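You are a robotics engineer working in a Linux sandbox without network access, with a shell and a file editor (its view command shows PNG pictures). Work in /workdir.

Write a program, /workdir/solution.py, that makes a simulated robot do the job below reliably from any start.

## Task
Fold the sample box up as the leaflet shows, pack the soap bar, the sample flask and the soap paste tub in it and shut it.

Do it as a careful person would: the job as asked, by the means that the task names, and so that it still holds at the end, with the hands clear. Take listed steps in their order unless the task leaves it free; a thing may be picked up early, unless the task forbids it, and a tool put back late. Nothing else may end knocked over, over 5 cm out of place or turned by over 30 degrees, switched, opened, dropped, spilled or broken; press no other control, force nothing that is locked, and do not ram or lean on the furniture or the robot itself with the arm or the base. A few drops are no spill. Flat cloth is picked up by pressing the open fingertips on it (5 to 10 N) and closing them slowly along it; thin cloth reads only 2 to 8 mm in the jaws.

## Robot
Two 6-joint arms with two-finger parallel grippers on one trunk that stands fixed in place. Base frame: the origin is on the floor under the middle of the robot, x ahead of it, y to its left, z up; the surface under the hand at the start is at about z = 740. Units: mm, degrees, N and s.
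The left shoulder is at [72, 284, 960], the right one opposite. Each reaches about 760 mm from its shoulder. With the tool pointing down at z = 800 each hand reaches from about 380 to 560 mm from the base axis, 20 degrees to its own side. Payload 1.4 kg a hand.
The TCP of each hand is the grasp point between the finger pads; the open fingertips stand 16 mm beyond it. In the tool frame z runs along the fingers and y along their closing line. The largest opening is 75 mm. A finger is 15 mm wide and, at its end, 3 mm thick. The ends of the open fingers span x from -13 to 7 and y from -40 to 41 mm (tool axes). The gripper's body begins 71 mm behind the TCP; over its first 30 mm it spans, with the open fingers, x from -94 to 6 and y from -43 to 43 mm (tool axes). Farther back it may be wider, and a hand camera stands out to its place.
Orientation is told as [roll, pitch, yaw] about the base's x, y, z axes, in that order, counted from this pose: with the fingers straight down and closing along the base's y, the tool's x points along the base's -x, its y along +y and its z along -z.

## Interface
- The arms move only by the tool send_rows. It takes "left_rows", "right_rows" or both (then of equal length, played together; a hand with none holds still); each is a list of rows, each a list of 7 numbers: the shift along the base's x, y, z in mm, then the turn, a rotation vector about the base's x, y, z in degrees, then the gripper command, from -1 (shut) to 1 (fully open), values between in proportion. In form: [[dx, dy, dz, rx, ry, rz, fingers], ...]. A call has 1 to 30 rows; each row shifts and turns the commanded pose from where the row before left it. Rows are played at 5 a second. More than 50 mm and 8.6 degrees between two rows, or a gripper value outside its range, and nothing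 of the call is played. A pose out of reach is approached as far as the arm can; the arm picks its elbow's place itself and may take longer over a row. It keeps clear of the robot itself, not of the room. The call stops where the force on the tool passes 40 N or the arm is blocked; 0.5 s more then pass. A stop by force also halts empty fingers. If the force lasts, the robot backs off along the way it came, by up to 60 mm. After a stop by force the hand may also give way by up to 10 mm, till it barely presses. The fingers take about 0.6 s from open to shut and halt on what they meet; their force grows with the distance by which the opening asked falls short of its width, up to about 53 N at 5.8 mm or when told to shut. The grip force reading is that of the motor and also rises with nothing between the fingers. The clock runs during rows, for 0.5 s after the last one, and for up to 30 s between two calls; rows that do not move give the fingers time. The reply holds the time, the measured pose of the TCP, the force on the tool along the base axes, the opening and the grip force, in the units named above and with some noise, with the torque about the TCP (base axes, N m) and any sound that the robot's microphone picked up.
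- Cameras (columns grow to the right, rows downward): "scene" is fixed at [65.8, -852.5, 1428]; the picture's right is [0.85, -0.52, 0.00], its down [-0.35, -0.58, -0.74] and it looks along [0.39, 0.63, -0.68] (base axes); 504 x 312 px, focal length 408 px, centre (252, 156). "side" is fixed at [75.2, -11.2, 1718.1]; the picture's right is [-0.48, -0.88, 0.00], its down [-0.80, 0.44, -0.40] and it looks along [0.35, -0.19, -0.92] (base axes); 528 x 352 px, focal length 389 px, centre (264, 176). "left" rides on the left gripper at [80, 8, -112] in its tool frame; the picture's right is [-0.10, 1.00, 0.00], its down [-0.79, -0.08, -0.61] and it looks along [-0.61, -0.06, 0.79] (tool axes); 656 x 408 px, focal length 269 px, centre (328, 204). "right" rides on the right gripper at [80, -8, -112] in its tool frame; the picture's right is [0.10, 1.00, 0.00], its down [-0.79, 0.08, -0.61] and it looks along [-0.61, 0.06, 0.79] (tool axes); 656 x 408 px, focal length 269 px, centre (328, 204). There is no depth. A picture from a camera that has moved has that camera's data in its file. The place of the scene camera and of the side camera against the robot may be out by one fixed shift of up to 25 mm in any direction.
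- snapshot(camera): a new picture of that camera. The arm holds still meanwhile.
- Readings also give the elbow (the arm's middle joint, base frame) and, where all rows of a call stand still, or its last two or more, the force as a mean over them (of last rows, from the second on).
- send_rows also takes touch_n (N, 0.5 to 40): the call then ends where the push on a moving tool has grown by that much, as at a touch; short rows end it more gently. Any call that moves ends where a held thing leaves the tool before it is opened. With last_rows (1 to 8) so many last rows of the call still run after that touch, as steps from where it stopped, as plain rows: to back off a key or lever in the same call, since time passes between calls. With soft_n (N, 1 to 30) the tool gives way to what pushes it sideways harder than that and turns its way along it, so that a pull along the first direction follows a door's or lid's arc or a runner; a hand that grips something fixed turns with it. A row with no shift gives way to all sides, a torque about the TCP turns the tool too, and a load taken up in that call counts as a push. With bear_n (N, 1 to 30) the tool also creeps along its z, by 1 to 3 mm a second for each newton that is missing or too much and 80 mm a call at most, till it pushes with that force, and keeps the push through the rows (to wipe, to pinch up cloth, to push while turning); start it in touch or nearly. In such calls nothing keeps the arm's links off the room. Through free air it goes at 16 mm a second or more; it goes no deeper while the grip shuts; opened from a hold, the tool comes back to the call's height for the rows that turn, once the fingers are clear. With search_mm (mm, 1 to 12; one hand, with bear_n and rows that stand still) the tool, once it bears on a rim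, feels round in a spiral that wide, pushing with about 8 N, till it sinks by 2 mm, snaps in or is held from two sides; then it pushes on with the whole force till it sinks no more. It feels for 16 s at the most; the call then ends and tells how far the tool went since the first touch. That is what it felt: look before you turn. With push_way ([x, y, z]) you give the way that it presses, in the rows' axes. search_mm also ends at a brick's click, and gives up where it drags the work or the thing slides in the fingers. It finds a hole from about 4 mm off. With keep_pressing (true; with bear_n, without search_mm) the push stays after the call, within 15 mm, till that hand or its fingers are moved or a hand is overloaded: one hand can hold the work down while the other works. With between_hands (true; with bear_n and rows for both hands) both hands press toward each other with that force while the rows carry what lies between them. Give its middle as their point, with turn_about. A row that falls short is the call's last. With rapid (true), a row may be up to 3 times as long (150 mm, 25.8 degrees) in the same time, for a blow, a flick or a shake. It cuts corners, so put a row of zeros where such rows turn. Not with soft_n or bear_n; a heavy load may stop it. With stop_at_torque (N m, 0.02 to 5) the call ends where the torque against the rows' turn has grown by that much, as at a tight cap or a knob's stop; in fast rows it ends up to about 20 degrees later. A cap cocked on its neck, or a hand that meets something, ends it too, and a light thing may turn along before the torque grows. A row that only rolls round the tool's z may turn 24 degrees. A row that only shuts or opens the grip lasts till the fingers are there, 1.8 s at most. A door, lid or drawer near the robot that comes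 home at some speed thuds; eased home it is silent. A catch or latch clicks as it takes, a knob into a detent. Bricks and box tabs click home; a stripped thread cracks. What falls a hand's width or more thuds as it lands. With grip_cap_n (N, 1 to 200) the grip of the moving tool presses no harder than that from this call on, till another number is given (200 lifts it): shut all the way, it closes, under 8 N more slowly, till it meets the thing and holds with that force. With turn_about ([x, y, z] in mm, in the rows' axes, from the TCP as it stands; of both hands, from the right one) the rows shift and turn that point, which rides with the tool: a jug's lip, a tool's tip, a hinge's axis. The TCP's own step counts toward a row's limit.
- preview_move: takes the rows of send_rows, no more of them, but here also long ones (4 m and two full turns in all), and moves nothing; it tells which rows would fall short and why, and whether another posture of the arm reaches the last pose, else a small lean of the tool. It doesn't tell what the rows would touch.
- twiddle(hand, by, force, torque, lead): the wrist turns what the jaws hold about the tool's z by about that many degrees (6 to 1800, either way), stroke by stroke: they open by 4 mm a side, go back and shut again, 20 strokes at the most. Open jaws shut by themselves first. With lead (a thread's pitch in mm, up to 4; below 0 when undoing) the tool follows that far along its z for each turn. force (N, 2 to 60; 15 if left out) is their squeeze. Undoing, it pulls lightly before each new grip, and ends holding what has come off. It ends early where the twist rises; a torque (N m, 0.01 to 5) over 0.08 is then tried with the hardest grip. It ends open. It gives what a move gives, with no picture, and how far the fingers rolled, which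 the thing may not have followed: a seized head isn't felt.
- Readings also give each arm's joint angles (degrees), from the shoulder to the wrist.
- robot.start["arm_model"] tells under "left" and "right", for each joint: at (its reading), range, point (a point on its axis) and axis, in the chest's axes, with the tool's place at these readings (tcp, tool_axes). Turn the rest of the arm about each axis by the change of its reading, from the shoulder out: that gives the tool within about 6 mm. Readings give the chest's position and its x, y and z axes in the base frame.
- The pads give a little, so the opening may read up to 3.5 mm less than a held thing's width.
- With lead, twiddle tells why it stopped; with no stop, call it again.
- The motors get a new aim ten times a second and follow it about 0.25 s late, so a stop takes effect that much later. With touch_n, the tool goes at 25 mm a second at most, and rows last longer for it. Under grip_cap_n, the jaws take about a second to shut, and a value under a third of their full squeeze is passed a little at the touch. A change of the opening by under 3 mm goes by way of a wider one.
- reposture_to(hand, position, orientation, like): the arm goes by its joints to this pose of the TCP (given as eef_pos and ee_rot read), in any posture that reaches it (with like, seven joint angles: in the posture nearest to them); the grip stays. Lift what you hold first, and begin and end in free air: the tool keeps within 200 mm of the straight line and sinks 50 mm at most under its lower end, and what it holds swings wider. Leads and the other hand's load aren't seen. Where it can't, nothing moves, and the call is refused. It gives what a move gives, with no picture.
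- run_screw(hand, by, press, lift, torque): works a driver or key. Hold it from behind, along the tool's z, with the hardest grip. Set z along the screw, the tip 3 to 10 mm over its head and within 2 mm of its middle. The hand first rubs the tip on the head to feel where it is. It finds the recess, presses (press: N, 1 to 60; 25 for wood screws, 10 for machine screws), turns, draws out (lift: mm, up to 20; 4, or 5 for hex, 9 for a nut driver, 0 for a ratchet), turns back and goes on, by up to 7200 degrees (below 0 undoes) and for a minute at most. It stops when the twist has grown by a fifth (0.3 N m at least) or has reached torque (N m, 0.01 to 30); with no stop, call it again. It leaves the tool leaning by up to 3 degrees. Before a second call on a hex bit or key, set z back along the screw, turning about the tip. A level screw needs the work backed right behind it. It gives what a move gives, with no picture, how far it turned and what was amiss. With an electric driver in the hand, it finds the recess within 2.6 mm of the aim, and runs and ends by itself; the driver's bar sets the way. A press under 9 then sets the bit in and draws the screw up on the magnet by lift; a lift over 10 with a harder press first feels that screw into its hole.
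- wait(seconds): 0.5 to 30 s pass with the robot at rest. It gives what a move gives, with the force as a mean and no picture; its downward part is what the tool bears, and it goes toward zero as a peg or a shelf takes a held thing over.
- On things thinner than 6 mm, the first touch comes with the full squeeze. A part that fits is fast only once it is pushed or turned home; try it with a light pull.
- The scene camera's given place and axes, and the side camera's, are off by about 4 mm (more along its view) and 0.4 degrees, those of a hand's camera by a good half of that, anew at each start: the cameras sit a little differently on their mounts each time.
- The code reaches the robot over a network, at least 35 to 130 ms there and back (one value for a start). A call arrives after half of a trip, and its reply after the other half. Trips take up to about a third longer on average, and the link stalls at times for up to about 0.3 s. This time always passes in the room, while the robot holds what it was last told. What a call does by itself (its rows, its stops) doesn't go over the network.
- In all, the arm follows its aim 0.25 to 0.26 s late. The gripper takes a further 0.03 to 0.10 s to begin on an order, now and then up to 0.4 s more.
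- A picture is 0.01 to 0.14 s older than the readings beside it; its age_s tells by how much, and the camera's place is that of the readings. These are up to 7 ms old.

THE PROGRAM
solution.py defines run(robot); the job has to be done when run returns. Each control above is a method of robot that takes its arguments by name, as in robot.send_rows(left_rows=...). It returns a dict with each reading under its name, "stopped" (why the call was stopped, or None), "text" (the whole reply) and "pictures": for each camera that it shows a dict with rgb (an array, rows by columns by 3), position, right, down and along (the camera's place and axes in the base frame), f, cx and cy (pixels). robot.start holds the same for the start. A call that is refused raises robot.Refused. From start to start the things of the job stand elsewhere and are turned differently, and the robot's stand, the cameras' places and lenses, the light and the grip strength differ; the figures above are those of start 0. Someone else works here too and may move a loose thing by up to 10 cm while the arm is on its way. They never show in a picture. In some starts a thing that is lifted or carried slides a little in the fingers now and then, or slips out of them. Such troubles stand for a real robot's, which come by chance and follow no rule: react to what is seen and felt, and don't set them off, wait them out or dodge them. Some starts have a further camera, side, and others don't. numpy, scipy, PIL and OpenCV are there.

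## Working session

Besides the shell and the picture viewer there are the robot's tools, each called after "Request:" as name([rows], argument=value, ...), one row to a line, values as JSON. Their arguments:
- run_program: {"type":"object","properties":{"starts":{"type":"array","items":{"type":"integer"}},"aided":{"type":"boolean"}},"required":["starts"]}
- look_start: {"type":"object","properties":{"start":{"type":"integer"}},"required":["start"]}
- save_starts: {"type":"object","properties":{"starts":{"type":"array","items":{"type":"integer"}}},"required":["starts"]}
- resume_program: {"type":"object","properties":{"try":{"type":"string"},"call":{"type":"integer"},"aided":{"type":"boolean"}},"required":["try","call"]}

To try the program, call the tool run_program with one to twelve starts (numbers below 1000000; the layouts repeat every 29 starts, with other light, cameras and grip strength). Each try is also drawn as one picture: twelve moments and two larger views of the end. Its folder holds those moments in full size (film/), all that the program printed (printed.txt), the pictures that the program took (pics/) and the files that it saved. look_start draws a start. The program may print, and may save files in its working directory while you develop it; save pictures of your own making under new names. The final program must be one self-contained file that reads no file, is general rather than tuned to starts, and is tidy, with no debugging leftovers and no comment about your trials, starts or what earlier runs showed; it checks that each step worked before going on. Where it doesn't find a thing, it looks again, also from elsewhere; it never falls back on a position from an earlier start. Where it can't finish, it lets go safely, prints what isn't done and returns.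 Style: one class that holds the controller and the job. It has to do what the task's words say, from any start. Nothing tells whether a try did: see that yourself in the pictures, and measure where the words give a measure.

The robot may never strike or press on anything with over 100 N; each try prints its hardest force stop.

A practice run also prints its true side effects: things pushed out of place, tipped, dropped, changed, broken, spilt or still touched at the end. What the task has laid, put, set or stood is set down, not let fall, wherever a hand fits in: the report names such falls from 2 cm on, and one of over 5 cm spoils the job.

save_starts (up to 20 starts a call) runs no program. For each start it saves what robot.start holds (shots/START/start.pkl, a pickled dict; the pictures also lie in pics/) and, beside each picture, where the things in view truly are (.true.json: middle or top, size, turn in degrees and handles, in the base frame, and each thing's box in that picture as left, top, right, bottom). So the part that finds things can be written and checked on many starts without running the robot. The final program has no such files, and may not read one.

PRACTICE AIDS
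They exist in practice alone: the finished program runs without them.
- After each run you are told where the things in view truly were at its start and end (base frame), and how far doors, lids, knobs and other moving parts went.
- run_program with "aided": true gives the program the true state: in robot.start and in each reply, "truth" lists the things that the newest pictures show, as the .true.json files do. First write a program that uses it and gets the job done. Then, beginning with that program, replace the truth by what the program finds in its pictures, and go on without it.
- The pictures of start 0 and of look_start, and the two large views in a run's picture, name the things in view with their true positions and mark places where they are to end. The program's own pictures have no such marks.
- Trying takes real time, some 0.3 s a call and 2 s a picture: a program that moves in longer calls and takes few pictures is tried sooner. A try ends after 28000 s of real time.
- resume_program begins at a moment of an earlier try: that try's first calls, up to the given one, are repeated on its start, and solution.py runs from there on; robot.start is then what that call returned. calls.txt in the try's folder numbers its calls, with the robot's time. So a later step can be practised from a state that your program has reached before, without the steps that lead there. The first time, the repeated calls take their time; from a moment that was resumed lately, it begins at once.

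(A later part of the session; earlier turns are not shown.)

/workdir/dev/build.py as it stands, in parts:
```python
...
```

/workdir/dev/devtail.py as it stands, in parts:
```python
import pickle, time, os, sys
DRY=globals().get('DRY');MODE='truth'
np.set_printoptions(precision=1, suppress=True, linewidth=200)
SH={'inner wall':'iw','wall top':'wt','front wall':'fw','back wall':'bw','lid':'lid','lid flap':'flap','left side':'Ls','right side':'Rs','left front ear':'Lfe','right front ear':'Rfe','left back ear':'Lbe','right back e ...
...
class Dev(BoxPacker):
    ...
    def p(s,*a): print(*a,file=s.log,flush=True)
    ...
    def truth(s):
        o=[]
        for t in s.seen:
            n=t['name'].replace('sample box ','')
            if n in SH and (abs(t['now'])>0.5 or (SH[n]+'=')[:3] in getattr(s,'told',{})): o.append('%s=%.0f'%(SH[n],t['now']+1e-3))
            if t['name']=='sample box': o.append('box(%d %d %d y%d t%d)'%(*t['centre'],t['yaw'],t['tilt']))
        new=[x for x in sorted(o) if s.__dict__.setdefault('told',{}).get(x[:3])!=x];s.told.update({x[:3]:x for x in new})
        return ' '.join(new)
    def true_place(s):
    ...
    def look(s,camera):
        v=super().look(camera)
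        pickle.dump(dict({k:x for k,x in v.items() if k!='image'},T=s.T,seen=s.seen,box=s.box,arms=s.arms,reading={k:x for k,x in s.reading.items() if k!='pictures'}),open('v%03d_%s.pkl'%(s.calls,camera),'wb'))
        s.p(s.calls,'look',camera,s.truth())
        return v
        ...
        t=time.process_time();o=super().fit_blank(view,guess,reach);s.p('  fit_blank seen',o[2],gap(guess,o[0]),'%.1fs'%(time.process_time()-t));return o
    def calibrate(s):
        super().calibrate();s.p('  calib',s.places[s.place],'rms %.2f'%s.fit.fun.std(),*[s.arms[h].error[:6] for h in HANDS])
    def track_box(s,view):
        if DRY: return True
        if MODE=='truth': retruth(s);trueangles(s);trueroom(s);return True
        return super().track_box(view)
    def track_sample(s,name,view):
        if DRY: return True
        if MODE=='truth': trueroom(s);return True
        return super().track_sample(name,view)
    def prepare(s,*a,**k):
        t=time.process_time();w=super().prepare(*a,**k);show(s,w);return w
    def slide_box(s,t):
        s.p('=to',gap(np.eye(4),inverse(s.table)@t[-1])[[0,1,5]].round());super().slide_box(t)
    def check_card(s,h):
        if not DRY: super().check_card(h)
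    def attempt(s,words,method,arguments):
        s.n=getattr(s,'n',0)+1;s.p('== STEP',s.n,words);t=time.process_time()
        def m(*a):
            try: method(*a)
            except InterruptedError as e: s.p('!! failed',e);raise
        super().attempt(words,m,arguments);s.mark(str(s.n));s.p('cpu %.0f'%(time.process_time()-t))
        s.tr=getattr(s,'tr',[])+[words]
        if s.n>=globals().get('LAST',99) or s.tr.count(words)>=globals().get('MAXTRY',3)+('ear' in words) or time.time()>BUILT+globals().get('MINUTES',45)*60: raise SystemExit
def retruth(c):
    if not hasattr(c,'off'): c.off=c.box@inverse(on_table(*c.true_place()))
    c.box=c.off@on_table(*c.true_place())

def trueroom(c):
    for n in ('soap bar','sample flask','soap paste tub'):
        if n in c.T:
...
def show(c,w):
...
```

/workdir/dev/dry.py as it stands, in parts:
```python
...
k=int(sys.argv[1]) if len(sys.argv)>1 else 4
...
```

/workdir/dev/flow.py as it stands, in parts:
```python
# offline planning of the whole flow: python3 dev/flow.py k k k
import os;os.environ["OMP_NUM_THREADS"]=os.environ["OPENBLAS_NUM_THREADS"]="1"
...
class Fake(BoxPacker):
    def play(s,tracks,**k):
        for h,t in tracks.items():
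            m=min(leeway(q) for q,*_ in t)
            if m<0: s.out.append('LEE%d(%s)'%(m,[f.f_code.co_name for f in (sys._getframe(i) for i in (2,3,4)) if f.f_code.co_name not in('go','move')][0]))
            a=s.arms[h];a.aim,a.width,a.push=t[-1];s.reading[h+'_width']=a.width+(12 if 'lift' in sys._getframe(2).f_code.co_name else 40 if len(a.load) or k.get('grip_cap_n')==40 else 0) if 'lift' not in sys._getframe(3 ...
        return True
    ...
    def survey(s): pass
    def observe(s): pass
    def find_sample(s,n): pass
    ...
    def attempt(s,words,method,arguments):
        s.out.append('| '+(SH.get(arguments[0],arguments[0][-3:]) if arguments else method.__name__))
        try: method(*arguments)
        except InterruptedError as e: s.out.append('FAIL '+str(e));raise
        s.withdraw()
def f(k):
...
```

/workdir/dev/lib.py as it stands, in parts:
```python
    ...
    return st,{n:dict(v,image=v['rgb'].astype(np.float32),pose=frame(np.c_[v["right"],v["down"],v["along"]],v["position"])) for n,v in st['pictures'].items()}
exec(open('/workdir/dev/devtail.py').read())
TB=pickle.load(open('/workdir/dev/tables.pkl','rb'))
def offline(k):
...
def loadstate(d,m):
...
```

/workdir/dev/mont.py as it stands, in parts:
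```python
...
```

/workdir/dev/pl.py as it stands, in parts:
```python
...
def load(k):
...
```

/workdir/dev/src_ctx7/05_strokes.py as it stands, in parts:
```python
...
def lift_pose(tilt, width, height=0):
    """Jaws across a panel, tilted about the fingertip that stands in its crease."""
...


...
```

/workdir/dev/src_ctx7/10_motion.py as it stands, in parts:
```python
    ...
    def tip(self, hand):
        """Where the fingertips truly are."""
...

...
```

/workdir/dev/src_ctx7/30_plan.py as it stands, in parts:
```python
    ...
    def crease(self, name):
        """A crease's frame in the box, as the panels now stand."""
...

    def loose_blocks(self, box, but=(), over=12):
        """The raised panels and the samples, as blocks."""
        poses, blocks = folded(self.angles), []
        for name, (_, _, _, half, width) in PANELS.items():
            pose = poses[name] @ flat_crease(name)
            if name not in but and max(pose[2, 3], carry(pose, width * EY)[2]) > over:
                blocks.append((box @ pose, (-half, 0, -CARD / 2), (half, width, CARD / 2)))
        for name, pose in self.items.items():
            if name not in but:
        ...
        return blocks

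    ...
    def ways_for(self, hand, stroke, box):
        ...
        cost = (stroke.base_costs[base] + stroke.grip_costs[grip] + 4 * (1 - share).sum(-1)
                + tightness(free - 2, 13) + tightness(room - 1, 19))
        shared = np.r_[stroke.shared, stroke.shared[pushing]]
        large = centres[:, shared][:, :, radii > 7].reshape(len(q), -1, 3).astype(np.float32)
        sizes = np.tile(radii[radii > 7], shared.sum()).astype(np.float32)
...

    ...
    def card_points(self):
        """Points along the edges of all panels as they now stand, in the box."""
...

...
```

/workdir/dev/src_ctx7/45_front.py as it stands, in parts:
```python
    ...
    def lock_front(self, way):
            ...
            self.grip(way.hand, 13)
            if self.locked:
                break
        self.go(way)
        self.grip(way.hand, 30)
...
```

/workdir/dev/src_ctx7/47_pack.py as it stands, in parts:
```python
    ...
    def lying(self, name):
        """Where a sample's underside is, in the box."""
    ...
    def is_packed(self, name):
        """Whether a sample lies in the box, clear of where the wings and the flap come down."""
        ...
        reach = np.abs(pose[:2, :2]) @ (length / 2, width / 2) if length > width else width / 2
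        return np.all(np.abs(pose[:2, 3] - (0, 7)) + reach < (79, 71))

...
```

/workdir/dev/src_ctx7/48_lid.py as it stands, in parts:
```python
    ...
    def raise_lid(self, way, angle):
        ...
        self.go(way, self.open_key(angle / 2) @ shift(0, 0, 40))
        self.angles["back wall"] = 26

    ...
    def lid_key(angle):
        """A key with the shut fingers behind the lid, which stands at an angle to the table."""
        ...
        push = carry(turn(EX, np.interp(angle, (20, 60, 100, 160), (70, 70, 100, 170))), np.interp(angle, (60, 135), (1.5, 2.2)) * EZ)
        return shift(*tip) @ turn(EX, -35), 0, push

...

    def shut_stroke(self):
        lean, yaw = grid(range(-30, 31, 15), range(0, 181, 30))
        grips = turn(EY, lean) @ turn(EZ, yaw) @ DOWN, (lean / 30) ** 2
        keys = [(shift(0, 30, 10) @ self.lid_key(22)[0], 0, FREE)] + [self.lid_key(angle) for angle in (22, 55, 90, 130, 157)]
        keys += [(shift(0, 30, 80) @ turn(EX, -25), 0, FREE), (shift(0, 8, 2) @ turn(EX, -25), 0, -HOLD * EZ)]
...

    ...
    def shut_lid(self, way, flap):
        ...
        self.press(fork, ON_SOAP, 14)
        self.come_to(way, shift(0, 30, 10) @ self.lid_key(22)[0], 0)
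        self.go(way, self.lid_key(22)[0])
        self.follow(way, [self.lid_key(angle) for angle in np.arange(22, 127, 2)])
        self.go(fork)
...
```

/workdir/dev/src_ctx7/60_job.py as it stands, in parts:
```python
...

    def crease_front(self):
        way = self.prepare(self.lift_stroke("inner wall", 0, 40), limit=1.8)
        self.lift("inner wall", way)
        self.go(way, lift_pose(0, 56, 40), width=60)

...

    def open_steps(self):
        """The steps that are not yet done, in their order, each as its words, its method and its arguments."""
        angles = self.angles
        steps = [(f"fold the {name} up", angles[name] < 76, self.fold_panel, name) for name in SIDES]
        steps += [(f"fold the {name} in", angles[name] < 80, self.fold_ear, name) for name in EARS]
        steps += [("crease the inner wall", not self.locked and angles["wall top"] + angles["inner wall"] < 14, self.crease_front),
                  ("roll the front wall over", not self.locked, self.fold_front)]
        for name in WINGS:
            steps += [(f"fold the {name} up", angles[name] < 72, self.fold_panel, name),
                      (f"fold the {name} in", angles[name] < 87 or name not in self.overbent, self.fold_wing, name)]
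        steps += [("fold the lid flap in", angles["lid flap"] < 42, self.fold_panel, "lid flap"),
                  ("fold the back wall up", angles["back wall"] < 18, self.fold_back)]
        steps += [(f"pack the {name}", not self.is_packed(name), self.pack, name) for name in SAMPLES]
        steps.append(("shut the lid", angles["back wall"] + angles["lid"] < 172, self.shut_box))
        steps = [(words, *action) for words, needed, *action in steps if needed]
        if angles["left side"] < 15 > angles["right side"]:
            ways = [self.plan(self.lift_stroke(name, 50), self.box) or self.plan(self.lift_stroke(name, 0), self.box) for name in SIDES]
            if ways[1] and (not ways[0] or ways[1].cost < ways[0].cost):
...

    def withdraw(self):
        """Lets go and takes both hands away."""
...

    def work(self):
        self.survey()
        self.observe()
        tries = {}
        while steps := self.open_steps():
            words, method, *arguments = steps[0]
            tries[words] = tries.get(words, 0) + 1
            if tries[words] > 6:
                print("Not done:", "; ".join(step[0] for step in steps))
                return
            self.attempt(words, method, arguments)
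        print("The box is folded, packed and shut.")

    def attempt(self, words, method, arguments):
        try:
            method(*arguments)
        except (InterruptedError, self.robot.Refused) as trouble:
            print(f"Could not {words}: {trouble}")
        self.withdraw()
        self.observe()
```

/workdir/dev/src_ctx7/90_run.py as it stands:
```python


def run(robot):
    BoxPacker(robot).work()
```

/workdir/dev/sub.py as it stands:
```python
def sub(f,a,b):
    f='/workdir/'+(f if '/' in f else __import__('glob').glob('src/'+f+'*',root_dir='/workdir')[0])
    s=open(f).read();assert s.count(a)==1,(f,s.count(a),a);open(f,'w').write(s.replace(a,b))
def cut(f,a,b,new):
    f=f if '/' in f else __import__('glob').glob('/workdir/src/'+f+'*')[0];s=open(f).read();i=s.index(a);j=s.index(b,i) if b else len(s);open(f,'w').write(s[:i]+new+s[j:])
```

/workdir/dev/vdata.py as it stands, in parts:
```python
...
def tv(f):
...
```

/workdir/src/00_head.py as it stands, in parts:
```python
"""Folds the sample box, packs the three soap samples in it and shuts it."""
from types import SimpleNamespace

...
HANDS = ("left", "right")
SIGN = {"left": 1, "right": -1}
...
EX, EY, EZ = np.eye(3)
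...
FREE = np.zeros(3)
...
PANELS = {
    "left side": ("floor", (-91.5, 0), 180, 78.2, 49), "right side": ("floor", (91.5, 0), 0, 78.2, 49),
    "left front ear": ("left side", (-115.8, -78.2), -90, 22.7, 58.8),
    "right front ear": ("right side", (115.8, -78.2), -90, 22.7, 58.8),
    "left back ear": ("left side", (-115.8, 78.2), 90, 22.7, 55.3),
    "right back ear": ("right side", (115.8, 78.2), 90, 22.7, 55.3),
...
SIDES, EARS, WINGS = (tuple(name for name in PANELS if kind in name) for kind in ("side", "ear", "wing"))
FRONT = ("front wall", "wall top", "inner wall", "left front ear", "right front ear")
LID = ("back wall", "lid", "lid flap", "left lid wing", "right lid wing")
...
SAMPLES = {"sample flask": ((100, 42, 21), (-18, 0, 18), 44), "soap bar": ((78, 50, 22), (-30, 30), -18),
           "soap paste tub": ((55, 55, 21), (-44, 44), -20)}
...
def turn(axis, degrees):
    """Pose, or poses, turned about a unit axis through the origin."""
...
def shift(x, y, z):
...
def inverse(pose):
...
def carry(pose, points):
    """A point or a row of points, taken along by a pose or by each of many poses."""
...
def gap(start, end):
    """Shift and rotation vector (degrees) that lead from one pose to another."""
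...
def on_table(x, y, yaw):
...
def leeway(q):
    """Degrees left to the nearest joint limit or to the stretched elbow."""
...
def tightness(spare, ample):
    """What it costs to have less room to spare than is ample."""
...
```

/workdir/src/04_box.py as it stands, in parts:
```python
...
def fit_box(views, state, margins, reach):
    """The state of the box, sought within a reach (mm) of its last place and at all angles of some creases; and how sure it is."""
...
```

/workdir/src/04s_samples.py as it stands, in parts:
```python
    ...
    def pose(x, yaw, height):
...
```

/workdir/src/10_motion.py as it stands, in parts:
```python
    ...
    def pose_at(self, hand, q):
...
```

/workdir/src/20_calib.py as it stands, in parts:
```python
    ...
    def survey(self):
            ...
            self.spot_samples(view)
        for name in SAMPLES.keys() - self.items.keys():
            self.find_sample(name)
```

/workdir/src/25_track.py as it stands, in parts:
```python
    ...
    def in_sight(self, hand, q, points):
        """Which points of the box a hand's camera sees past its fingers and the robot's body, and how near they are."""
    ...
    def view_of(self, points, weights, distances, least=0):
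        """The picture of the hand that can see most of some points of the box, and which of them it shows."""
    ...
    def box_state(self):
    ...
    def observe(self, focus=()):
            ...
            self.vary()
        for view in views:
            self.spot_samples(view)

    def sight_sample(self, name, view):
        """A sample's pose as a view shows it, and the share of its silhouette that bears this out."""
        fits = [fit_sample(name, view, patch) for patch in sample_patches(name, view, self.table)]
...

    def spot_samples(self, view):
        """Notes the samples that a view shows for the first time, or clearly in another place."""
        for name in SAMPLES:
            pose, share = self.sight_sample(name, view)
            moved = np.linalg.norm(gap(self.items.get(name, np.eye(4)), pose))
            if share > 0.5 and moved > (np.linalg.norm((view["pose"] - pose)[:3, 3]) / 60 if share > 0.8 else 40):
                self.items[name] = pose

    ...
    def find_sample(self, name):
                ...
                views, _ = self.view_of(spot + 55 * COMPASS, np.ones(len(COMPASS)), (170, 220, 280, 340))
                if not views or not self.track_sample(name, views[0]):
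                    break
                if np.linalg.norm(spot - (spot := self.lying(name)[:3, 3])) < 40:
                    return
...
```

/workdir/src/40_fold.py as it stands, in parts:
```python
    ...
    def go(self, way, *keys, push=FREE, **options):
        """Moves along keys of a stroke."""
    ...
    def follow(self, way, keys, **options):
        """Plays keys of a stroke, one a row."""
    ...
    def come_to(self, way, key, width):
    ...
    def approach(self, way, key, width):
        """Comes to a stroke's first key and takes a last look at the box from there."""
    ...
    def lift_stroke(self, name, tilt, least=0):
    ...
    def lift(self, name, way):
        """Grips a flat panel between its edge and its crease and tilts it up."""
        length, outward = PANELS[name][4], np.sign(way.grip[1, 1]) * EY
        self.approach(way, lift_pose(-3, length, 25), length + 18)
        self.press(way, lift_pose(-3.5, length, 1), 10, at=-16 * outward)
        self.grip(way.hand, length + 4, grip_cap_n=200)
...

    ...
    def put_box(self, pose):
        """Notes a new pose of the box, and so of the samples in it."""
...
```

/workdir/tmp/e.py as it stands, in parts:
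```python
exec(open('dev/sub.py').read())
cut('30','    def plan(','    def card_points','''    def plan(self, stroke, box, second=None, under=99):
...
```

```bash
cd /workdir; python3 - <<'E'
exec(open('dev/sub.py').read())
sub('00','from types import','from contextlib import suppress\nfrom types import')
sub('20','''        for name in SAMPLES.keys() - self.items.keys():
            self.find_sample(name)
''','''        for name in SAMPLES:
            if name not in self.items:
                with suppress(InterruptedError):
                    self.find_sample(name)
''')
cut('25','    def track_box','    def sight_sample','''    def track_box(self, views, margins):
        """Fits the box to views, seeking it farther off where need be; gives how sure the fit is."""
        fixed = FRONT + SIDES if self.locked else ()
        margins, fits = {name: margins[name] for name in PANELS if name in margins and name not in fixed}, []
        for reach in (20, 112):
            if not fits or fits[0][1] < 0.6:
                fits.append(fit_box(views, self.box_state(), margins, reach))
        state, sure = max(fits, key=lambda fit: fit[1] + 0.15 * (fit is fits[0]))
        if sure > 0.35:
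            self.put_box(on_table(*state[:3]))
            self.angles.update({name: angle for name, angle in zip(PANELS, state[3:]) if name not in fixed})
        return sure

    def observe(self, focus=()):
        """Finds where the box and the samples are and how the panels stand, most closely those in focus."""
        for wanted in (0.75, 0.5, 0):
            views, margins = [self.look("scene")], dict.fromkeys(focus, 12)
            self.track_box(views, dict.fromkeys(focus, 40))
            before, points = self.box, self.card_points()
            weights = np.repeat([1 / len(PANELS) + (name in focus) / max(len(focus), 1) for name in PANELS], len(points) // len(PANELS))
            for least in (0, 0.13 * weights.sum()):
                view, shown = self.view_of(points, weights, (200, 260, 320), least)
                views, weights = views + view, np.where(shown, 0.05, 1) * weights
            sure = self.track_box(views, dict.fromkeys(SIDES + EARS + LID[2:], 40) | margins)
            if sure > wanted and np.linalg.norm(gap(before, self.box)) < 40:
                break
            focus = (*focus, "front wall", "back wall")
        for view in views:
            self.spot_samples(view)

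''')
sub('25','''                if not views or not self.track_sample(name, views[0]):
                    break
''','''                for view in views:
                    self.spot_samples(view)
                if not views or not self.track_sample(name, views[0]):
                    break
''')
sub('30','''    def loose_blocks''','''    def edge(self, name):
        """The middle of a panel's far edge, in the box."""
        return carry(self.crease(name) @ turn(EX, self.angles[name]), PANELS[name][4] * EY)

    def loose_blocks''')
sub('30','''                + tightness(free - 2, 13) + tightness(room - 1, 19))
''','''                + tightness(free - 2, 13) + tightness(room - 1, 19)
                + 0.35 * np.sin(self.variant * np.array([2.4 * base + SIGN[hand], 1.7 * grip])).sum(0))
''')
sub('40','''        self.approach(way, lift_pose(-3, length, 25), length + 18)
''','''        way = SimpleNamespace(**vars(way) | {"base": way.base @ shift(0, (0, 2.5, -1.5)[self.variant % 3], 0)})
        self.approach(way, lift_pose(-3, length, 25), length + 18)
''')
sub('45','''            if self.locked:
''','''            if self.locked:
                self.angles.update(dict.fromkeys(FRONT + SIDES, 89.5))
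''')
sub('48','''        self.angles["back wall"] = 26''','''        self.angles["back wall"] = 22''')
sub('48','''        return shift(*tip) @ turn(EX, -35), 0, push''','''        return shift(*tip[:2], max(tip[2], 4)) @ turn(EX, -35), 0, push''')
sub('48','''    def shut_stroke(self):
''','''    def lid_angle(self):
        """The angle at which the fingers come to meet the lid."""
        _, y, z = self.edge("lid")
        return min(np.degrees(np.arctan2(z, y - 81.5)) - 2, 75)

    def shut_stroke(self):
''')
sub('48','''        keys = [(shift(0, 30, 10) @ self.lid_key(22)[0], 0, FREE)] + [self.lid_key(angle) for angle in (22, 55, 90, 130, 157)]''','''        keys = [(shift(0, 30, 10) @ self.lid_key(self.lid_angle())[0], 0, FREE)]
        keys += [self.lid_key(max(angle, self.lid_angle())) for angle in (0, 55, 90, 130, 157)]''')
sub('48','''        self.come_to(way, shift(0, 30, 10) @ self.lid_key(22)[0], 0)
        self.go(way, self.lid_key(22)[0])
        self.follow(way, [self.lid_key(angle) for angle in np.arange(22, 127, 2)])''','''        keys = [self.lid_key(angle) for angle in np.arange(self.lid_angle(), 127, 2)]
        self.come_to(way, shift(0, 30, 10) @ keys[0][0], 0)
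        self.go(way, keys[0][0])
        self.follow(way, keys)''')
sub('60','''    def crease_front(self):
        way = self.prepare(self.lift_stroke("inner wall", 0, 40), limit=1.8)
        self.lift("inner wall", way)''','''    def crease_front(self, name):
        way = self.prepare(self.lift_stroke(name, 0, 40), limit=1.8)
        self.lift(name, way)''')
sub('60','''        self.find_sample(name)
''','''        self.find_sample(name)
        if self.is_packed(name):
            return
''')
sub('47','return np.all(np.abs(pose[:2, 3] - (0, 7)) + reach < (79, 71))','return np.all(np.abs(pose[:2, 3] - (0, 7)) + reach < (79, 71)) and pose[2, 3] < 12')
cut('60','    def open_steps','        if angles["left side"] < 15','''    def open_steps(self):
        """The steps that are not yet done, in their order, each as its words, its action and the panels that it moves."""
        angles = self.angles
        lid_flat, lid_shut = self.edge("lid")[2] < 32, angles["back wall"] + angles["lid"] > 172
        steps = [(angles[name] < 76, f"fold the {name} up", partial(self.fold_panel, name), [name]) for name in SIDES]
        steps += [(angles[name] < 80 and lid_flat, f"fold the {name} in", partial(self.fold_ear, name), [name]) for name in EARS]
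        steps += [(not self.locked and self.edge("inner wall")[2] < 12 > angles["front wall"], "crease the inner wall",
                   partial(self.crease_front, "inner wall"), FRONT[:3]), (not self.locked, "roll the front wall over", self.fold_front, FRONT)]
        for name in WINGS:
            steps += [(lid_flat and angles[name] < 72, f"fold the {name} up", partial(self.fold_panel, name), [name]),
                      (lid_flat and (angles[name] < 87 or name not in self.overbent), f"fold the {name} in", partial(self.fold_wing, name), [name])]
        steps += [(lid_flat and angles["lid flap"] < 42, "fold the lid flap in", partial(self.fold_panel, "lid flap"), ["lid flap"]),
                  (lid_flat, "fold the back wall up", self.fold_back, LID[:2])]
        steps += [(not lid_shut and not self.is_packed(name), f"pack the {name}", partial(self.pack, name), FRONT[:1]) for name in SAMPLES]
        steps.append((not lid_shut, "shut the lid", self.shut_box, LID[:3]))
        steps = [step for needed, *step in steps if needed]
''')
cut('60','    def work',None,'''    def work(self):
        self.survey()
        self.observe()
        tries = Counter()
        while steps := self.open_steps():
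            words, action, focus = steps[0]
            if tries[words] > 6:
                print("Not done:", "; ".join(step[0] for step in steps))
                return
            self.variant = tries[words]
            tries[words] += 1
            self.attempt(words, action, focus)
        print("The box is folded, packed and shut.")

    def attempt(self, words, action, focus):
        try:
            action()
        except (InterruptedError, self.robot.Refused) as trouble:
            print(f"Could not {words}: {trouble}")
        self.withdraw()
        self.observe(focus)

''')
sub('00','from contextlib import suppress\n','from collections import Counter\nfrom contextlib import suppress\nfrom functools import partial\n')
# dev
cut('/workdir/dev/devtail.py','    def calibrate(s):','    def prepare','''    def calibrate(s):
        super().calibrate();s.p('  calib',s.box_state()[:3],*[s.arms[h].error[:6] for h in HANDS])
    def survey(s):
        super().survey()
        for x in s.sightings: del x.view
        s.scene_pose=1
        if s.T: s.off=s.box@inverse(on_table(*s.true_place()))
        s.p('  survey',s.scene_shift,gap(np.eye(4),s.table),list(s.items))
    def compare(s,tag,guard):
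        if not s.T or not hasattr(s,'off'): return s.p('  vis',tag,s.box_state().round().astype(int),*[s.lying(n)[:3,3].round() for n in s.items])
        B=s.off@on_table(*s.true_place());e=gap(np.eye(4),inverse(B)@s.box)[[0,1,5]]
        t={n:s.T[n]['now'] if n in s.T and not(s.locked and n in FRONT+SIDES) else s.angles[n] for n in PANELS};d={n:s.angles[n]-t[n] for n in PANELS}
        d['inner wall']+=d.pop('wall top')+d['front wall'];d['lid']+=d['back wall']
        it={n:(s.items[n][:3,3]-carry(s.off,s.T[n]['centre'])) for n in s.items if n in s.T}
        bad=guard and (np.abs(e).max()>9 or max(map(abs,d.values()))>13)
        s.p('!! vision' if bad else '  vis',tag,e,*['%s=%.0f(%.0f)'%(SH[n],s.angles[n],t[n]) for n in d if guard and abs(d[n])>3],*['%s%s'%(n[-3:],x.round()) for n,x in it.items() if guard and np.abs(x).max()>8])
        if bad and MODE=='guard': s.put_box(B);s.angles.update(t)
    def observe(s,*a):
        t=time.process_time();super().observe(*a);s.compare('obs %.0fs'%(time.process_time()-t),1)
    def check_box(s,w):
        try: super().check_box(w)
        finally: s.compare('chk',0)
    def track_box(s,views,m):
        pickle.dump(([v['file'] for v in views],s.box_state(),m,s.locked),open('tracks.pk','ab'))
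        q=super().track_box(views,m);s.p('  sure %.2f'%q,len(views));return q
    def track_sample(s,name,view):
        P,q=s.sight_sample(name,view);s.p('  sample',name,'%.2f'%q,P[:3,3]-carry(getattr(s,'off',np.eye(4)),s.T[name]['centre']) if name in s.T else '')
        return super().track_sample(name,view)
    def transfer(s,n,w): show(s,w);super().transfer(n,w)
''')
sub('dev/devtail.py',"MODE='truth'","MODE='guard'")
sub('dev/devtail.py',"if k!='image'},","if k not in('image','mat','hidden','covered','plain','edges')},angles=s.angles,")
sub('dev/devtail.py',"        s.p(s.calls,'look'","        v['file']='v%03d_%s.pkl'%(s.calls,camera);s.p(s.calls,'look'")
sub('dev/devtail.py',"if t['name']=='sample box':","if n in SAMPLES or 'leaflet' in n: o.append('%s(%d %d %d y%d t%d)'%(n[-3:],*t['centre'],t['yaw'],t['tilt']))\n            if t['name']=='sample box':")
open('dev/flow.py','w').write(open('dev/flow.py').read().replace("def observe(s): pass","def observe(s,*a): pass\n    def check_box(s,w): pass").replace("""(SH.get(arguments[0],arguments[0][-3:]) if arguments else method.__name__)""","""(SH.get(method.args[0],method.args[0][-3:]) if hasattr(method,'args') else method.__name__)""").replace('method(*arguments)','method()').replace("12 if 'lift' in sys._getframe(2).f_code.co_name else","12 if 'lift' in sys._getframe(2).f_code.co_name else 9 if 'roll' in sys._getframe(2).f_code.co_name else"))
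E
cat dev/fs; time python3 dev/flow.py 5 18 2>&1 | cut -c1-600; python3 -V
```

```text
#!/bin/bash
cd /workdir; timeout 570 python3 dev/flow.py "$@" 2>&1| grep -v "^The box" > tmp/flow.txt; awk '{n=gsub(/>\(/,">("); s=$0; if (s ~ /FAIL|LEE|Not |Error/) print "\n",$1,$2,$3,n,substr(s,length(s)-130); else printf "%s ok(%d %s) ", $1,n,$3}' tmp/flow.txt
Python 3.13.15
real	0m0.012s
user	0m0.009s
sys	0m0.004s
```

```bash
cd /workdir; cat > dev/flow.py <<'E'
# offline planning of the whole flow: python3 dev/flow.py k k k
import os;os.environ["OMP_NUM_THREADS"]=os.environ["OPENBLAS_NUM_THREADS"]="1"
exec(open('/workdir/dev/lib.py').read())
from multiprocessing import Pool
class Fake(BoxPacker):
    def play(s,tracks,**k):
        names=[sys._getframe(i).f_code.co_name for i in (1,2,3,4)]
        for h,t in tracks.items():
            m=min(leeway(q) for q,*_ in t)
            if m<0: s.out.append('LEE%d(%s)'%(m,[f for f in names if f not in('go','move','follow','grip')][0]))
            a=s.arms[h];a.aim,a.width,a.push=t[-1]
            if 'lift' in names: s.reading[h+'_width']=a.width+12 if names[0]=='grip' else s.reading[h+'_width']
            else: s.reading[h+'_width']=a.width+(9 if 'roll_front' in names else 40 if len(a.load) or k.get('grip_cap_n')==40 else 0)
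        return True
    def true_joints(s,h): return s.arms[h].aim
    def note(s,r): pass
    def look(s,c): pass
    def survey(s): pass
    def observe(s,*a): pass
    def check_box(s,w): pass
    def find_sample(s,n): pass
    def track_sample(s,*v): return True
    def check_card(s,h): pass
    def prepare(s,*a,**k):
        w=super().prepare(*a,**k);s.out.append('%s%.1f'%(w.hand[0],w.cost));return w
    def transfer(s,n,w): s.out.append('%s%.1f'%(w.hand[0],w.cost));super().transfer(n,w)
    def slide_box(s,t):
        s.out.append('>(%d,%d,%d)'%tuple(gap(np.eye(4),inverse(s.table)@t[-1])[[0,1,5]].round()));super().slide_box(t)
    def attempt(s,words,method,arguments):
        s.out.append('| '+(SH.get(method.args[0],method.args[0][-3:]) if hasattr(method,'args') else method.__name__))
        try: method()
        except InterruptedError as e: s.out.append('FAIL '+str(e));raise
        s.withdraw()
def f(k):
    c=offline(k);c.__class__=Fake;c.out=[];c.clicks=2;c.robot.wait=lambda **k:0;t=time.time()
    try: c.work()
    except InterruptedError: pickle.dump((c.box,c.angles,c.items),open(f'/workdir/tmp/fail{k}.pkl','wb'))
    return '%d (%d) %.0fs '%(k,TB[k][2],time.time()-t)+' '.join(c.out)
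if __name__=='__main__':
  with Pool(2) as p:
    for l in p.imap(f,[int(a) for a in sys.argv[1:]] or range(29)): print(l,flush=True)
E
time python3 dev/flow.py 5 18 19 20 25 23 2>&1 | cut -c1-600; cat dev/dry.py
```

```text
5 (0) 21s | Ls r5.8 | Rs >(-315,-30,0) r2.4 | Lfe | Rfe | Lbe | Rbe | Rbe | iw r2.2 | fold_front r2.6 | Lw >(-235,-30,20) l1.3 | Lw l1.3 | Rw l1.3 | Rw l1.3 | flap l0.7 | fold_back >(-295,-30,-20) l4.5 | ask r0.2 | bar r0.5 | tub r1.8 | tub r0.1 | shut_box l1.9
18 (44) 31s | Ls l0.3 | Rs l0.5 | Lfe | Rfe >(-255,-30,0) l2.3 | Rfe | Lbe | Rbe | iw >(-335,60,0) r3.5 | fold_front >(-335,30,-20) r4.7 | Lw >(-335,-120,-20) l3.6 | Lw >(-335,-150,-20) l0.9 | Rw l0.4 | Rw l0.4 | flap l0.4 | fold_back >(-315,-30,-20) l4.2 | ask r1.3 | bar r0.7 | tub r2.1 | tub r0.6 | shut_box l1.7
19 (45) 37s | Rs l0.4 | Ls l0.8 | Lfe | Rfe | Rfe | Lbe | Lbe | Rbe | iw >(-375,0,-10) r3.5 | fold_front r1.0 >(-335,-60,110) l3.4 | Lw >(-275,0,120) r2.1 | Lw r2.1 | Rw >(-215,-60,90) r3.2 | Rw >(-195,-60,90) r0.8 | flap >(-235,-150,40) r3.8 | fold_back >(-295,-90,0) r4.6 | ask FAIL no arm can get at it
20 (46) 37s | Ls l0.3 | Rs l0.3 | Lfe | Rfe | Rfe | Lbe | Rbe | Rbe | iw >(-355,-30,-10) r3.5 | fold_front >(-335,-120,110) l3.2 | Lw >(-315,-120,130) r2.7 | Lw r2.7 | Rw >(-195,-180,100) r1.8 | Rw r1.8 | flap >(-235,-30,140) r3.7 | fold_back >(-295,30,140) l3.8 | ask l5.0 | ask l0.1 | bar r1.7 | bar l1.3 | tub r3.0 | tub l1.4 | shut_box r1.0
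25 (48) 38s | Rs l0.3 | Ls l0.9 | Lfe | Rfe | Rfe | Lbe >(-295,-30,30) l2.6 | Lbe >(-235,-30,10) l1.9 | Rbe | iw >(-295,-30,-10) r3.5 | fold_front >(-335,-60,-20) r4.4 | Lw >(-375,-210,-30) l1.8 | Lw l1.8 | Rw l0.4 | Rw l0.4 | flap l0.9 | fold_back >(-275,-60,-10) l3.7 | ask r0.8 | bar r1.8 | tub FAIL no arm can get at it
23 (90) 38s | Rs l0.6 | Ls >(-275,-30,0) l0.6 | Lfe | Lfe | Rfe | Rfe | Lbe >(-275,-90,0) l1.1 | Lbe >(-255,-120,10) l0.8 | Rbe | Rbe >(-255,-150,10) l0.8 | iw >(-335,-180,90) l3.5 | fold_front >(-355,-180,60) l4.9 | Lw >(-215,-150,90) l3.7 | Lw >(-195,-150,90) l1.3 | Rw >(-235,-240,70) r3.0 | Rw r3.0 | flap >(-195,-270,50) l1.1 | fold_back >(-315,-180,70) l4.3 | ask l0.9 | bar l0.9 | tub l1.1 | shut_box r3.2
The box is folded, packed and shut.
The box is folded, packed and shut.
The box is folded, packed and shut.
The box is folded, packed and shut.
# kinematic stub: python3 dev/dry.py [start]  (runs solution.py in tmp/dry)
import sys,os,pickle,copy,numpy as np,time,traceback
from scipy.spatial.transform import Rotation as Ro
k=int(sys.argv[1]) if len(sys.argv)>1 else 4
os.makedirs('/workdir/tmp/dry',exist_ok=True);os.chdir('/workdir/tmp/dry')
G={'DRY':True};exec(compile(open('/workdir/solution.py').read(),'/workdir/solution.py','exec'),G)
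class R:
    Refused=RuntimeError
    def __init__(s):
        s.start=pickle.load(open(f'/workdir/shots/{k}/start.pkl','rb'));s.start['truth']=list(pickle.load(open('/workdir/dev/true.pkl','rb'))[k][3].values())
        s.r=dict(s.start,stopped=None,text='')
        if G.get('STATE'):
            st=pickle.loads(G['STATE']);s.r.update(st['reading']);s.r['truth']=list(st['T'].values())
            for h,a in st['arms'].items(): s.r[h+'_eef_pos']=a.sent[:3,3];s.r[h+'_ee_rot']=Ro.from_matrix((a.sent@G['DOWN'])[:3,:3]).as_euler('xyz',degrees=True)
    def send_rows(s,**o):
        for h in('left','right'):
            for r in o.get(h+'_rows',[]):
                s.r[h+'_eef_pos']=np.add(s.r[h+'_eef_pos'],r[:3]);s.r[h+'_width']=(r[6]+1)*37.5
                s.r[h+'_ee_rot']=(Ro.from_rotvec(r[3:6],degrees=True)*Ro.from_euler('xyz',s.r[h+'_ee_rot'],degrees=True)).as_euler('xyz',degrees=True)
        return dict(s.r)
    def snapshot(s,**o): return dict(s.r)
    wait=snapshot
t=time.time()
try: G['run'](R());print('dry ok %.0fs'%(time.time()-t))
except Exception: print(''.join(traceback.format_exc().splitlines(True)[-9:]));open('/workdir/solution.py','w').write('syntax error')
real	1m46.239s
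user	3m14.584s
sys	0m5.538s
```

```bash
cd /workdir; python3 - <<'E'
exec(open('dev/vdata.py').read())
c=loadstate('084_start0','7');c.robot=SimpleNamespace(start=pickle.load(open('shots/0/start.pkl','rb')));c.variant=0
vs={'scene':tv('runs/084_start0/v203_scene.pkl')};vs['left']=vs['right']=tv('runs/084_start0/v205_right.pkl')
c.look=lambda n:vs[n]
def tr(h,q,w=None):
    if w: P=inverse(c.box)@c.pose_at(h,q)@c.arms[h].mount;print(h,P[:3,3],P[:3,2],(c.in_sight(h,q[None],c.card_points())>0).reshape(14,-1).sum(1))
c.travel=tr
for f in ((),['left front ear'],['lid flap'],FRONT,LID[:3]):
    t=time.time();c.observe(f);print(time.time()-t,c.box_state())
vs['left']=vs['right']=vs['scene']
for n in SAMPLES: c.find_sample(n);print(c.items[n][:3,3])
E
sed -i "s/'MINUTES',45/'MINUTES',55/; s/'MAXTRY',3/'MAXTRY',4/" dev/devtail.py; python3 dev/build.py all
```

```text
right [-135.8   38.6  305.7] [ 0.6  0.1 -0.8] [10  0 10  7 10  0 10 10 10  6  8 10 10  0]
left [ 17.1  75.1 215.9] [ 0.   0.1 -1. ] [ 0 10  4 10  0  5  7  5  0  2  5  8  0 10]
4.085327863693237 [ 378.8 -160.     8.5   84.5   84.8   91.1   84.    89.4   84.8   -0.3   -0.8   -0.7    0.7   -0.8    0.     0.8    0.1]
right [-54.2 -56.8 216.9] [ 0.3  0.2 -0.9] [ 8  0 10  0 10  0  6  8  9  6  8  7  8  3]
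left [ 53.9  26.8 222.6] [-0.3  0.1 -1. ] [ 0  9  5 10  0 10  8 10  9  4  7  5  0  8]
3.873800754547119 [ 378.8 -160.     8.5   84.5   84.8   91.1   83.9   89.4   84.8   -0.3   -0.8   -0.7    0.7   -0.8    0.     0.8    0.1]
left [-34.7 230.6 263.8] [ 0.3 -0.2 -0.9] [10  4 10 10 10  0 10 10  9  6  7  9  1  0]
left [-17.3 139.2 263.5] [ 0.   0.1 -1. ] [ 0  8  0  5  0  8  3  1  0  3  7 10  0 10]
3.8442468643188477 [ 378.8 -160.     8.5   84.5   84.8   91.1   83.7   89.4   84.8   -0.3   -0.8   -0.7    0.7   -0.8    0.     0.8    0.1]
right [-26.4  28.  266. ] [-0.  -0.1 -1. ] [ 2  9 10 10  0  5  9  8  7  2  0  0  0  7]
right [-85.8 -34.  304.8] [ 0.5  0.3 -0.8] [10  0 10  6 10  0  9 10  9  6  8 10 10  0]
5.119091272354126 [ 378.8 -160.     8.5   84.5   84.8   91.1   83.5   89.4   84.8   -0.3   -0.8   -0.7    0.7   -0.8    0.     0.8    0.1]
left [-34.7 185.7 264.1] [ 0.3 -0.2 -0.9] [ 9  2 10 10 10  0 10 10 10  6  7  9  0  0]
left [ 35.6 191.6 208.6] [-0.3 -0.3 -0.9] [ 0  9  0  9  0 10  6  6  4  4  7  7  2  2]
5.713985443115234 [ 378.8 -160.     8.5   84.5   84.8   91.1   83.4   89.4   84.8   -0.3   -0.8   -0.7    0.7   -0.8    0.     0.8    0.1]
right [-173.8 -318.4  219.8] [ 0.3  0.1 -1. ] [1 0 9 0 0 0 2 2 0 0 0 0 0 0]
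[ 275.4 -487.8  750.5]
right [ 164.6 -194.3  214.6] [ 0.  -0.4 -0.9] [0 0 0 0 0 0 2 4 5 0 0 0 0 0]
[ 601.9 -372.4  751. ]
right [  41.  -406.   216.9] [ 0.3  0.3 -0.9] [0 0 0 0 0 0 0 0 2 0 0 0 0 0]
[ 523.  -534.9  750.5]
```

Request:
run_program(starts=[0,1,2,3,4,11,13,17,18,23], aided=true)

```text
start 0: the program ran to its end; ended at 2012 s after 745 calls; force stops 0; side effects: none; picture: runs/085_start0/film.png
truly, at the start (base frame, mm): sample box middle [324.0, -168.0, 741.0], turned -4.0 degrees; soap bar middle [595.0, -374.0, 751.0], turned 70.0 degrees; sample box inside top [324.0, -166.0, 743.0], turned -4.0 degrees; sample flask middle [267.0, -493.0, 750.0], turned -70.0 degrees; soap paste tub middle [512.0, -540.0, 750.0], turned 143.0 degrees; sample box inner wall middle [314.0, -329.0, 741.0], turned to 0.0 degrees (shut 90.0, open 0.0); sample box wall top middle [316.0, -302.0, 741.0], turned to -0.0 degrees (shut 90.0, open 0.0); sample box left back ear middle [215.0, -55.0, 741.0], turned to 0.0 degrees (shut 90.0, open 0.0); sample box front wall middle [317.0, -274.0, 741.0], turned to -0.0 degrees (shut 90.0, open 0.0); sample box back wall middle [331.0, -62.0, 741.0], turned to -0.0 degrees (shut 90.0, open 0.0); sample box left lid wing middle [232.0, 49.0, 741.0], turned to 0.0 degrees (shut 90.0, open 0.0); sample box lid middle [338.0, 39.0, 741.0], turned to 0.0 degrees (shut 90.0, open 0.0); sample box right front ear middle [433.0, -282.0, 741.0], turned to -0.0 degrees (shut 90.0, open 0.0); sample box left front ear middle [202.0, -267.0, 741.0], turned to -0.0 degrees (shut 90.0, open 0.0); sample box left side middle [208.0, -160.0, 741.0], turned to 0.0 degrees (shut 90.0, open 0.0); sample box lid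 flap middle [344.0, 135.0, 741.0], turned to 0.0 degrees (shut 90.0, open 0.0)
truly, at the end (base frame, mm): sample box middle [388.0, -63.0, 741.0], turned -178.0 degrees; soap bar middle [419.0, -49.0, 754.0], turned -177.0 degrees; sample box inside top [388.0, -65.0, 743.0], turned -178.0 degrees; sample flask middle [382.0, -110.0, 753.0], turned 2.0 degrees; soap paste tub middle [334.0, -49.0, 753.0], turned -166.0 degrees; sample box right back ear middle [326.0, -143.0, 766.0], turned to 89.4 degrees (shut 90.0, open 0.0); sample box back wall middle [390.0, -146.0, 766.0], turned to 87.5 degrees (shut 90.0, open 0.0); sample box right lid wing middle [303.0, -70.0, 771.0], turned to 95.7 degrees (shut 90.0, open 0.0); sample box lid middle [388.0, -70.0, 789.0], turned to 93.3 degrees (shut 90.0, open 0.0); sample box left back ear middle [454.0, -140.0, 766.0], turned to 89.4 degrees (shut 90.0, open 0.0); sample box right side middle [296.0, -66.0, 766.0], turned to 89.8 degrees (shut 90.0, open 0.0); sample box wall top middle [386.0, 15.0, 791.0], turned to 85.8 degrees (shut 90.0, open 0.0)
truly, parts that move: sample box inner wall turns from 90 (shut) to 0 (open) degrees: 0 at the start, -0.1 to 124 on the way, 93.3 at the end; sample box wall top turns from 90 (shut) to 0 (open) degrees: -0 at the start, -6.1 to 87.8 on the way, 85.8 at the end; sample box left back ear turns from 90 (shut) to 0 (open) degrees: 0 at the start, -5.7 to 150.5 on the way, 89.4 at the end; sample box front wall turns from 90 (shut) to 0 (open) degrees: -0 at the start, -4.1 to 90.6 on the way, 89.4 at the end; sample box back wall turns from 90 (shut) to 0 (open) degrees: -0 at the start, -1.2 to 90.5 on the way, 87.5 at the end; sample box left lid wing turns from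 90 (shut) to 0 (open) degrees: 0 at the start, 0 to 160.9 on the way, 95.2 at the end; sample box lid turns from 90 (shut) to 0 (open) degrees: 0 at the start, -0.5 to 93.3 on the way, 93.3 at the end; sample box right front ear turns from 90 (shut) to 0 (open) degrees: -0 at the start, -6.8 to 149.3 on the way, 89.6 at the end
Could not fold the right side up: the card slipped out of the fingers
Could not crease the inner wall: the card slipped out of the fingers
The box is folded, packed and shut.

start 1: the program ran to its end; ended at 2472 s after 921 calls; force stops 4, the hardest at 44 N; side effects: none; picture: runs/085_start1/film.png
truly, at the start (base frame, mm): sample box middle [328.0, 129.0, 741.0], turned 52.0 degrees; soap bar middle [562.0, -18.0, 751.0], turned -15.0 degrees; sample box inside top [327.0, 130.0, 743.0], turned 52.0 degrees; sample flask middle [517.0, -173.0, 750.0], turned 105.0 degrees; soap paste tub middle [625.0, 111.0, 750.0], turned 176.0 degrees; sample box right side middle [400.0, 221.0, 741.0], turned to 0.0 degrees (shut 90.0, open 0.0); sample box left front ear middle [342.0, -28.0, 741.0], turned to -0.0 degrees (shut 90.0, open 0.0); sample box front wall middle [412.0, 64.0, 741.0], turned to -0.0 degrees (shut 90.0, open 0.0); sample box back wall middle [244.0, 194.0, 741.0], turned to -0.0 degrees (shut 90.0, open 0.0); sample box right front ear middle [484.0, 155.0, 741.0], turned to -0.0 degrees (shut 90.0, open 0.0); sample box right back ear middle [316.0, 286.0, 741.0], turned to 0.0 degrees (shut 90.0, open 0.0); box folding leaflet middle [470.0, 357.0, 873.0], turned -45.0 degrees; sample box wall top middle [434.0, 47.0, 741.0], turned to -0.0 degrees (shut 90.0, open 0.0); sample box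 left side middle [257.0, 37.0, 741.0], turned to 0.0 degrees (shut 90.0, open 0.0); sample box inner wall middle [456.0, 30.0, 741.0], turned to 0.0 degrees (shut 90.0, open 0.0); sample box left back ear middle [174.0, 102.0, 741.0], turned to 0.0 degrees (shut 90.0, open 0.0)
truly, at the end (base frame, mm): sample box middle [450.0, -52.0, 741.0], turned 24.0 degrees; soap bar middle [625.0, -61.0, 751.0], turned 5.0 degrees; sample box inside top [450.0, -50.0, 743.0], turned 24.0 degrees; sample flask middle [520.0, -178.0, 750.0], turned 104.0 degrees; soap paste tub middle [625.0, 111.0, 750.0], turned 176.0 degrees; box folding leaflet middle [485.0, 369.0, 873.0], turned -45.0 degrees; sample box lid flap middle [329.0, 226.0, 754.0], turned to 2.5 degrees (shut 90.0, open 0.0); sample box right lid wing middle [448.0, 175.0, 768.0], turned to 84.5 degrees (shut 90.0, open 0.0); sample box left lid wing middle [282.0, 103.0, 767.0], turned to 74.5 degrees (shut 90.0, open 0.0); sample box left front ear middle [424.0, -149.0, 766.0], turned to 89.6 degrees (shut 90.0, open 0.0); sample box lid middle [368.0, 138.0, 749.0], turned to -1.8 degrees (shut 90.0, open 0.0); sample box wall top middle [482.0, -124.0, 791.0], turned to 83.8 degrees (shut 90.0, open 0.0); sample box left side middle [366.0, -89.0, 766.0], turned to 89.3 degrees (shut 90.0, open 0.0); sample box front wall middle [483.0, -127.0, 766.0], turned to 89.4 degrees (shut 90.0, open 0.0); sample box inner wall middle [480.0, -120.0, 767.0], turned to 95.3 degrees (shut 90.0, open 0.0)
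truly, parts that move: sample box right side turns from 90 (shut) to 0 (open) degrees: 0 at the start, 0 to 139.3 on the way, 89.3 at the end; sample box left front ear turns from 90 (shut) to 0 (open) degrees: -0 at the start, -6.7 to 149.5 on the way, 89.6 at the end; sample box front wall turns from 90 (shut) to 0 (open) degrees: -0 at the start, -0.2 to 90.7 on the way, 89.4 at the end; sample box back wall turns from 90 (shut) to 0 (open) degrees: -0 at the start, -1.5 to 4.5 on the way, 4.5 at the end; sample box right front ear turns from 90 (shut) to 0 (open) degrees: -0 at the start, -6.7 to 141.8 on the way, 89.6 at the end; sample box right back ear turns from 90 (shut) to 0 (open) degrees: 0 at the start, -6.8 to 150.3 on the way, 88.2 at the end; sample box wall top turns from 90 (shut) to 0 (open) degrees: -0 at the start, -1.8 to 86 on the way, 83.8 at the end; sample box left side turns from 90 (shut) to 0 (open) degrees: 0 at the start, 0 to 139.1 on the way, 89.3 at the end
Could not crease the inner wall: the card slipped out of the fingers

start 2: the program ran to its end; ended at 2380 s after 945 calls; force stops 0; side effects: sb bar on the floor; picture: runs/085_start2/film.png
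truly, at the start (base frame, mm): sample box middle [228.0, 269.0, 741.0], turned 85.0 degrees; soap bar middle [538.0, 206.0, 751.0], turned 174.0 degrees; sample box inside top [226.0, 269.0, 743.0], turned 85.0 degrees; sample flask middle [524.0, 420.0, 750.0], turned 126.0 degrees; soap paste tub middle [660.0, 254.0, 750.0], turned 60.0 degrees; sample box left front ear middle [324.0, 143.0, 741.0], turned to -0.0 degrees (shut 90.0, open 0.0); sample box left side middle [217.0, 153.0, 741.0], turned to 0.0 degrees (shut 90.0, open 0.0); sample box right side middle [239.0, 384.0, 741.0], turned to 0.0 degrees (shut 90.0, open 0.0); sample box front wall middle [334.0, 259.0, 741.0], turned to -0.0 degrees (shut 90.0, open 0.0); sample box left back ear middle [112.0, 163.0, 741.0], turned to 0.0 degrees (shut 90.0, open 0.0); sample box right front ear middle [346.0, 374.0, 741.0], turned to -0.0 degrees (shut 90.0, open 0.0); sample box wall top middle [362.0, 256.0, 741.0], turned to -0.0 degrees (shut 90.0, open 0.0); sample box back wall middle [122.0, 278.0, 741.0], turned to -0.0 degrees (shut 90.0, open 0.0); sample box right back ear middle [133.0, 394.0, 741.0], turned to 0.0 degrees (shut 90.0, open 0.0); sample box inner wall middle [389.0, 254.0, 741.0], turned to -0.0 degrees (shut 90.0, open 0.0); box folding leaflet middle [254.0, 585.0, 873.0], turned 0.0 degrees
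truly, at the end (base frame, mm): sample box middle [399.0, 259.0, 741.0], turned 172.0 degrees; soap bar middle [442.0, 166.0, 11.0], turned 92.0 degrees; sample box inside top [399.0, 257.0, 743.0], turned 172.0 degrees; sample flask middle [392.0, 213.0, 753.0], turned -9.0 degrees; soap paste tub middle [660.0, 254.0, 750.0], turned 60.0 degrees; sample box wall top middle [411.0, 336.0, 791.0], turned to 83.0 degrees (shut 90.0, open 0.0); sample box right front ear middle [349.0, 345.0, 766.0], turned to 89.6 degrees (shut 90.0, open 0.0); sample box right side middle [308.0, 272.0, 766.0], turned to 89.3 degrees (shut 90.0, open 0.0); sample box inner wall middle [410.0, 332.0, 767.0], turned to 96.1 degrees (shut 90.0, open 0.0); sample box front wall middle [411.0, 340.0, 766.0], turned to 89.5 degrees (shut 90.0, open 0.0); sample box right back ear middle [324.0, 190.0, 766.0], turned to 87.9 degrees (shut 90.0, open 0.0); box folding leaflet middle [253.0, 588.0, 873.0], turned 1.0 degrees; sample box left front ear middle [472.0, 327.0, 766.0], turned to 89.6 degrees (shut 90.0, open 0.0); sample box right lid wing middle [287.0, 83.0, 814.0], turned to 94.5 degrees (shut 90.0, open 0.0); sample box left side middle [490.0, 245.0, 766.0], turned to 89.5 degrees (shut 90.0, open 0.0); sample box back wall middle [384.0, 156.0, 752.0], turned to 25.8 degrees (shut 90.0, open 0.0)
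truly, parts that move: sample box left front ear turns from 90 (shut) to 0 (open) degrees: -0 at the start, -6.3 to 149.4 on the way, 89.6 at the end; sample box left side turns from 90 (shut) to 0 (open) degrees: 0 at the start, 0 to 138.8 on the way, 89.5 at the end; sample box right side turns from 90 (shut) to 0 (open) degrees: 0 at the start, 0 to 139.4 on the way, 89.3 at the end; sample box front wall turns from 90 (shut) to 0 (open) degrees: -0 at the start, -0.7 to 91.3 on the way, 89.5 at the end; sample box left back ear turns from 90 (shut) to 0 (open) degrees: 0 at the start, -6.5 to 149.6 on the way, 88.3 at the end; sample box right front ear turns from 90 (shut) to 0 (open) degrees: -0 at the start, -6.8 to 142.1 on the way, 89.6 at the end; sample box wall top turns from 90 (shut) to 0 (open) degrees: -0 at the start, -0.6 to 84.7 on the way, 83 at the end; sample box back wall turns from 90 (shut) to 0 (open) degrees: -0 at the start, -1.9 to 60.9 on the way, 25.8 at the end
Could not fold the right back ear in: the box is not where it was
Could not fold the left lid wing up: the card slipped out of the fingers
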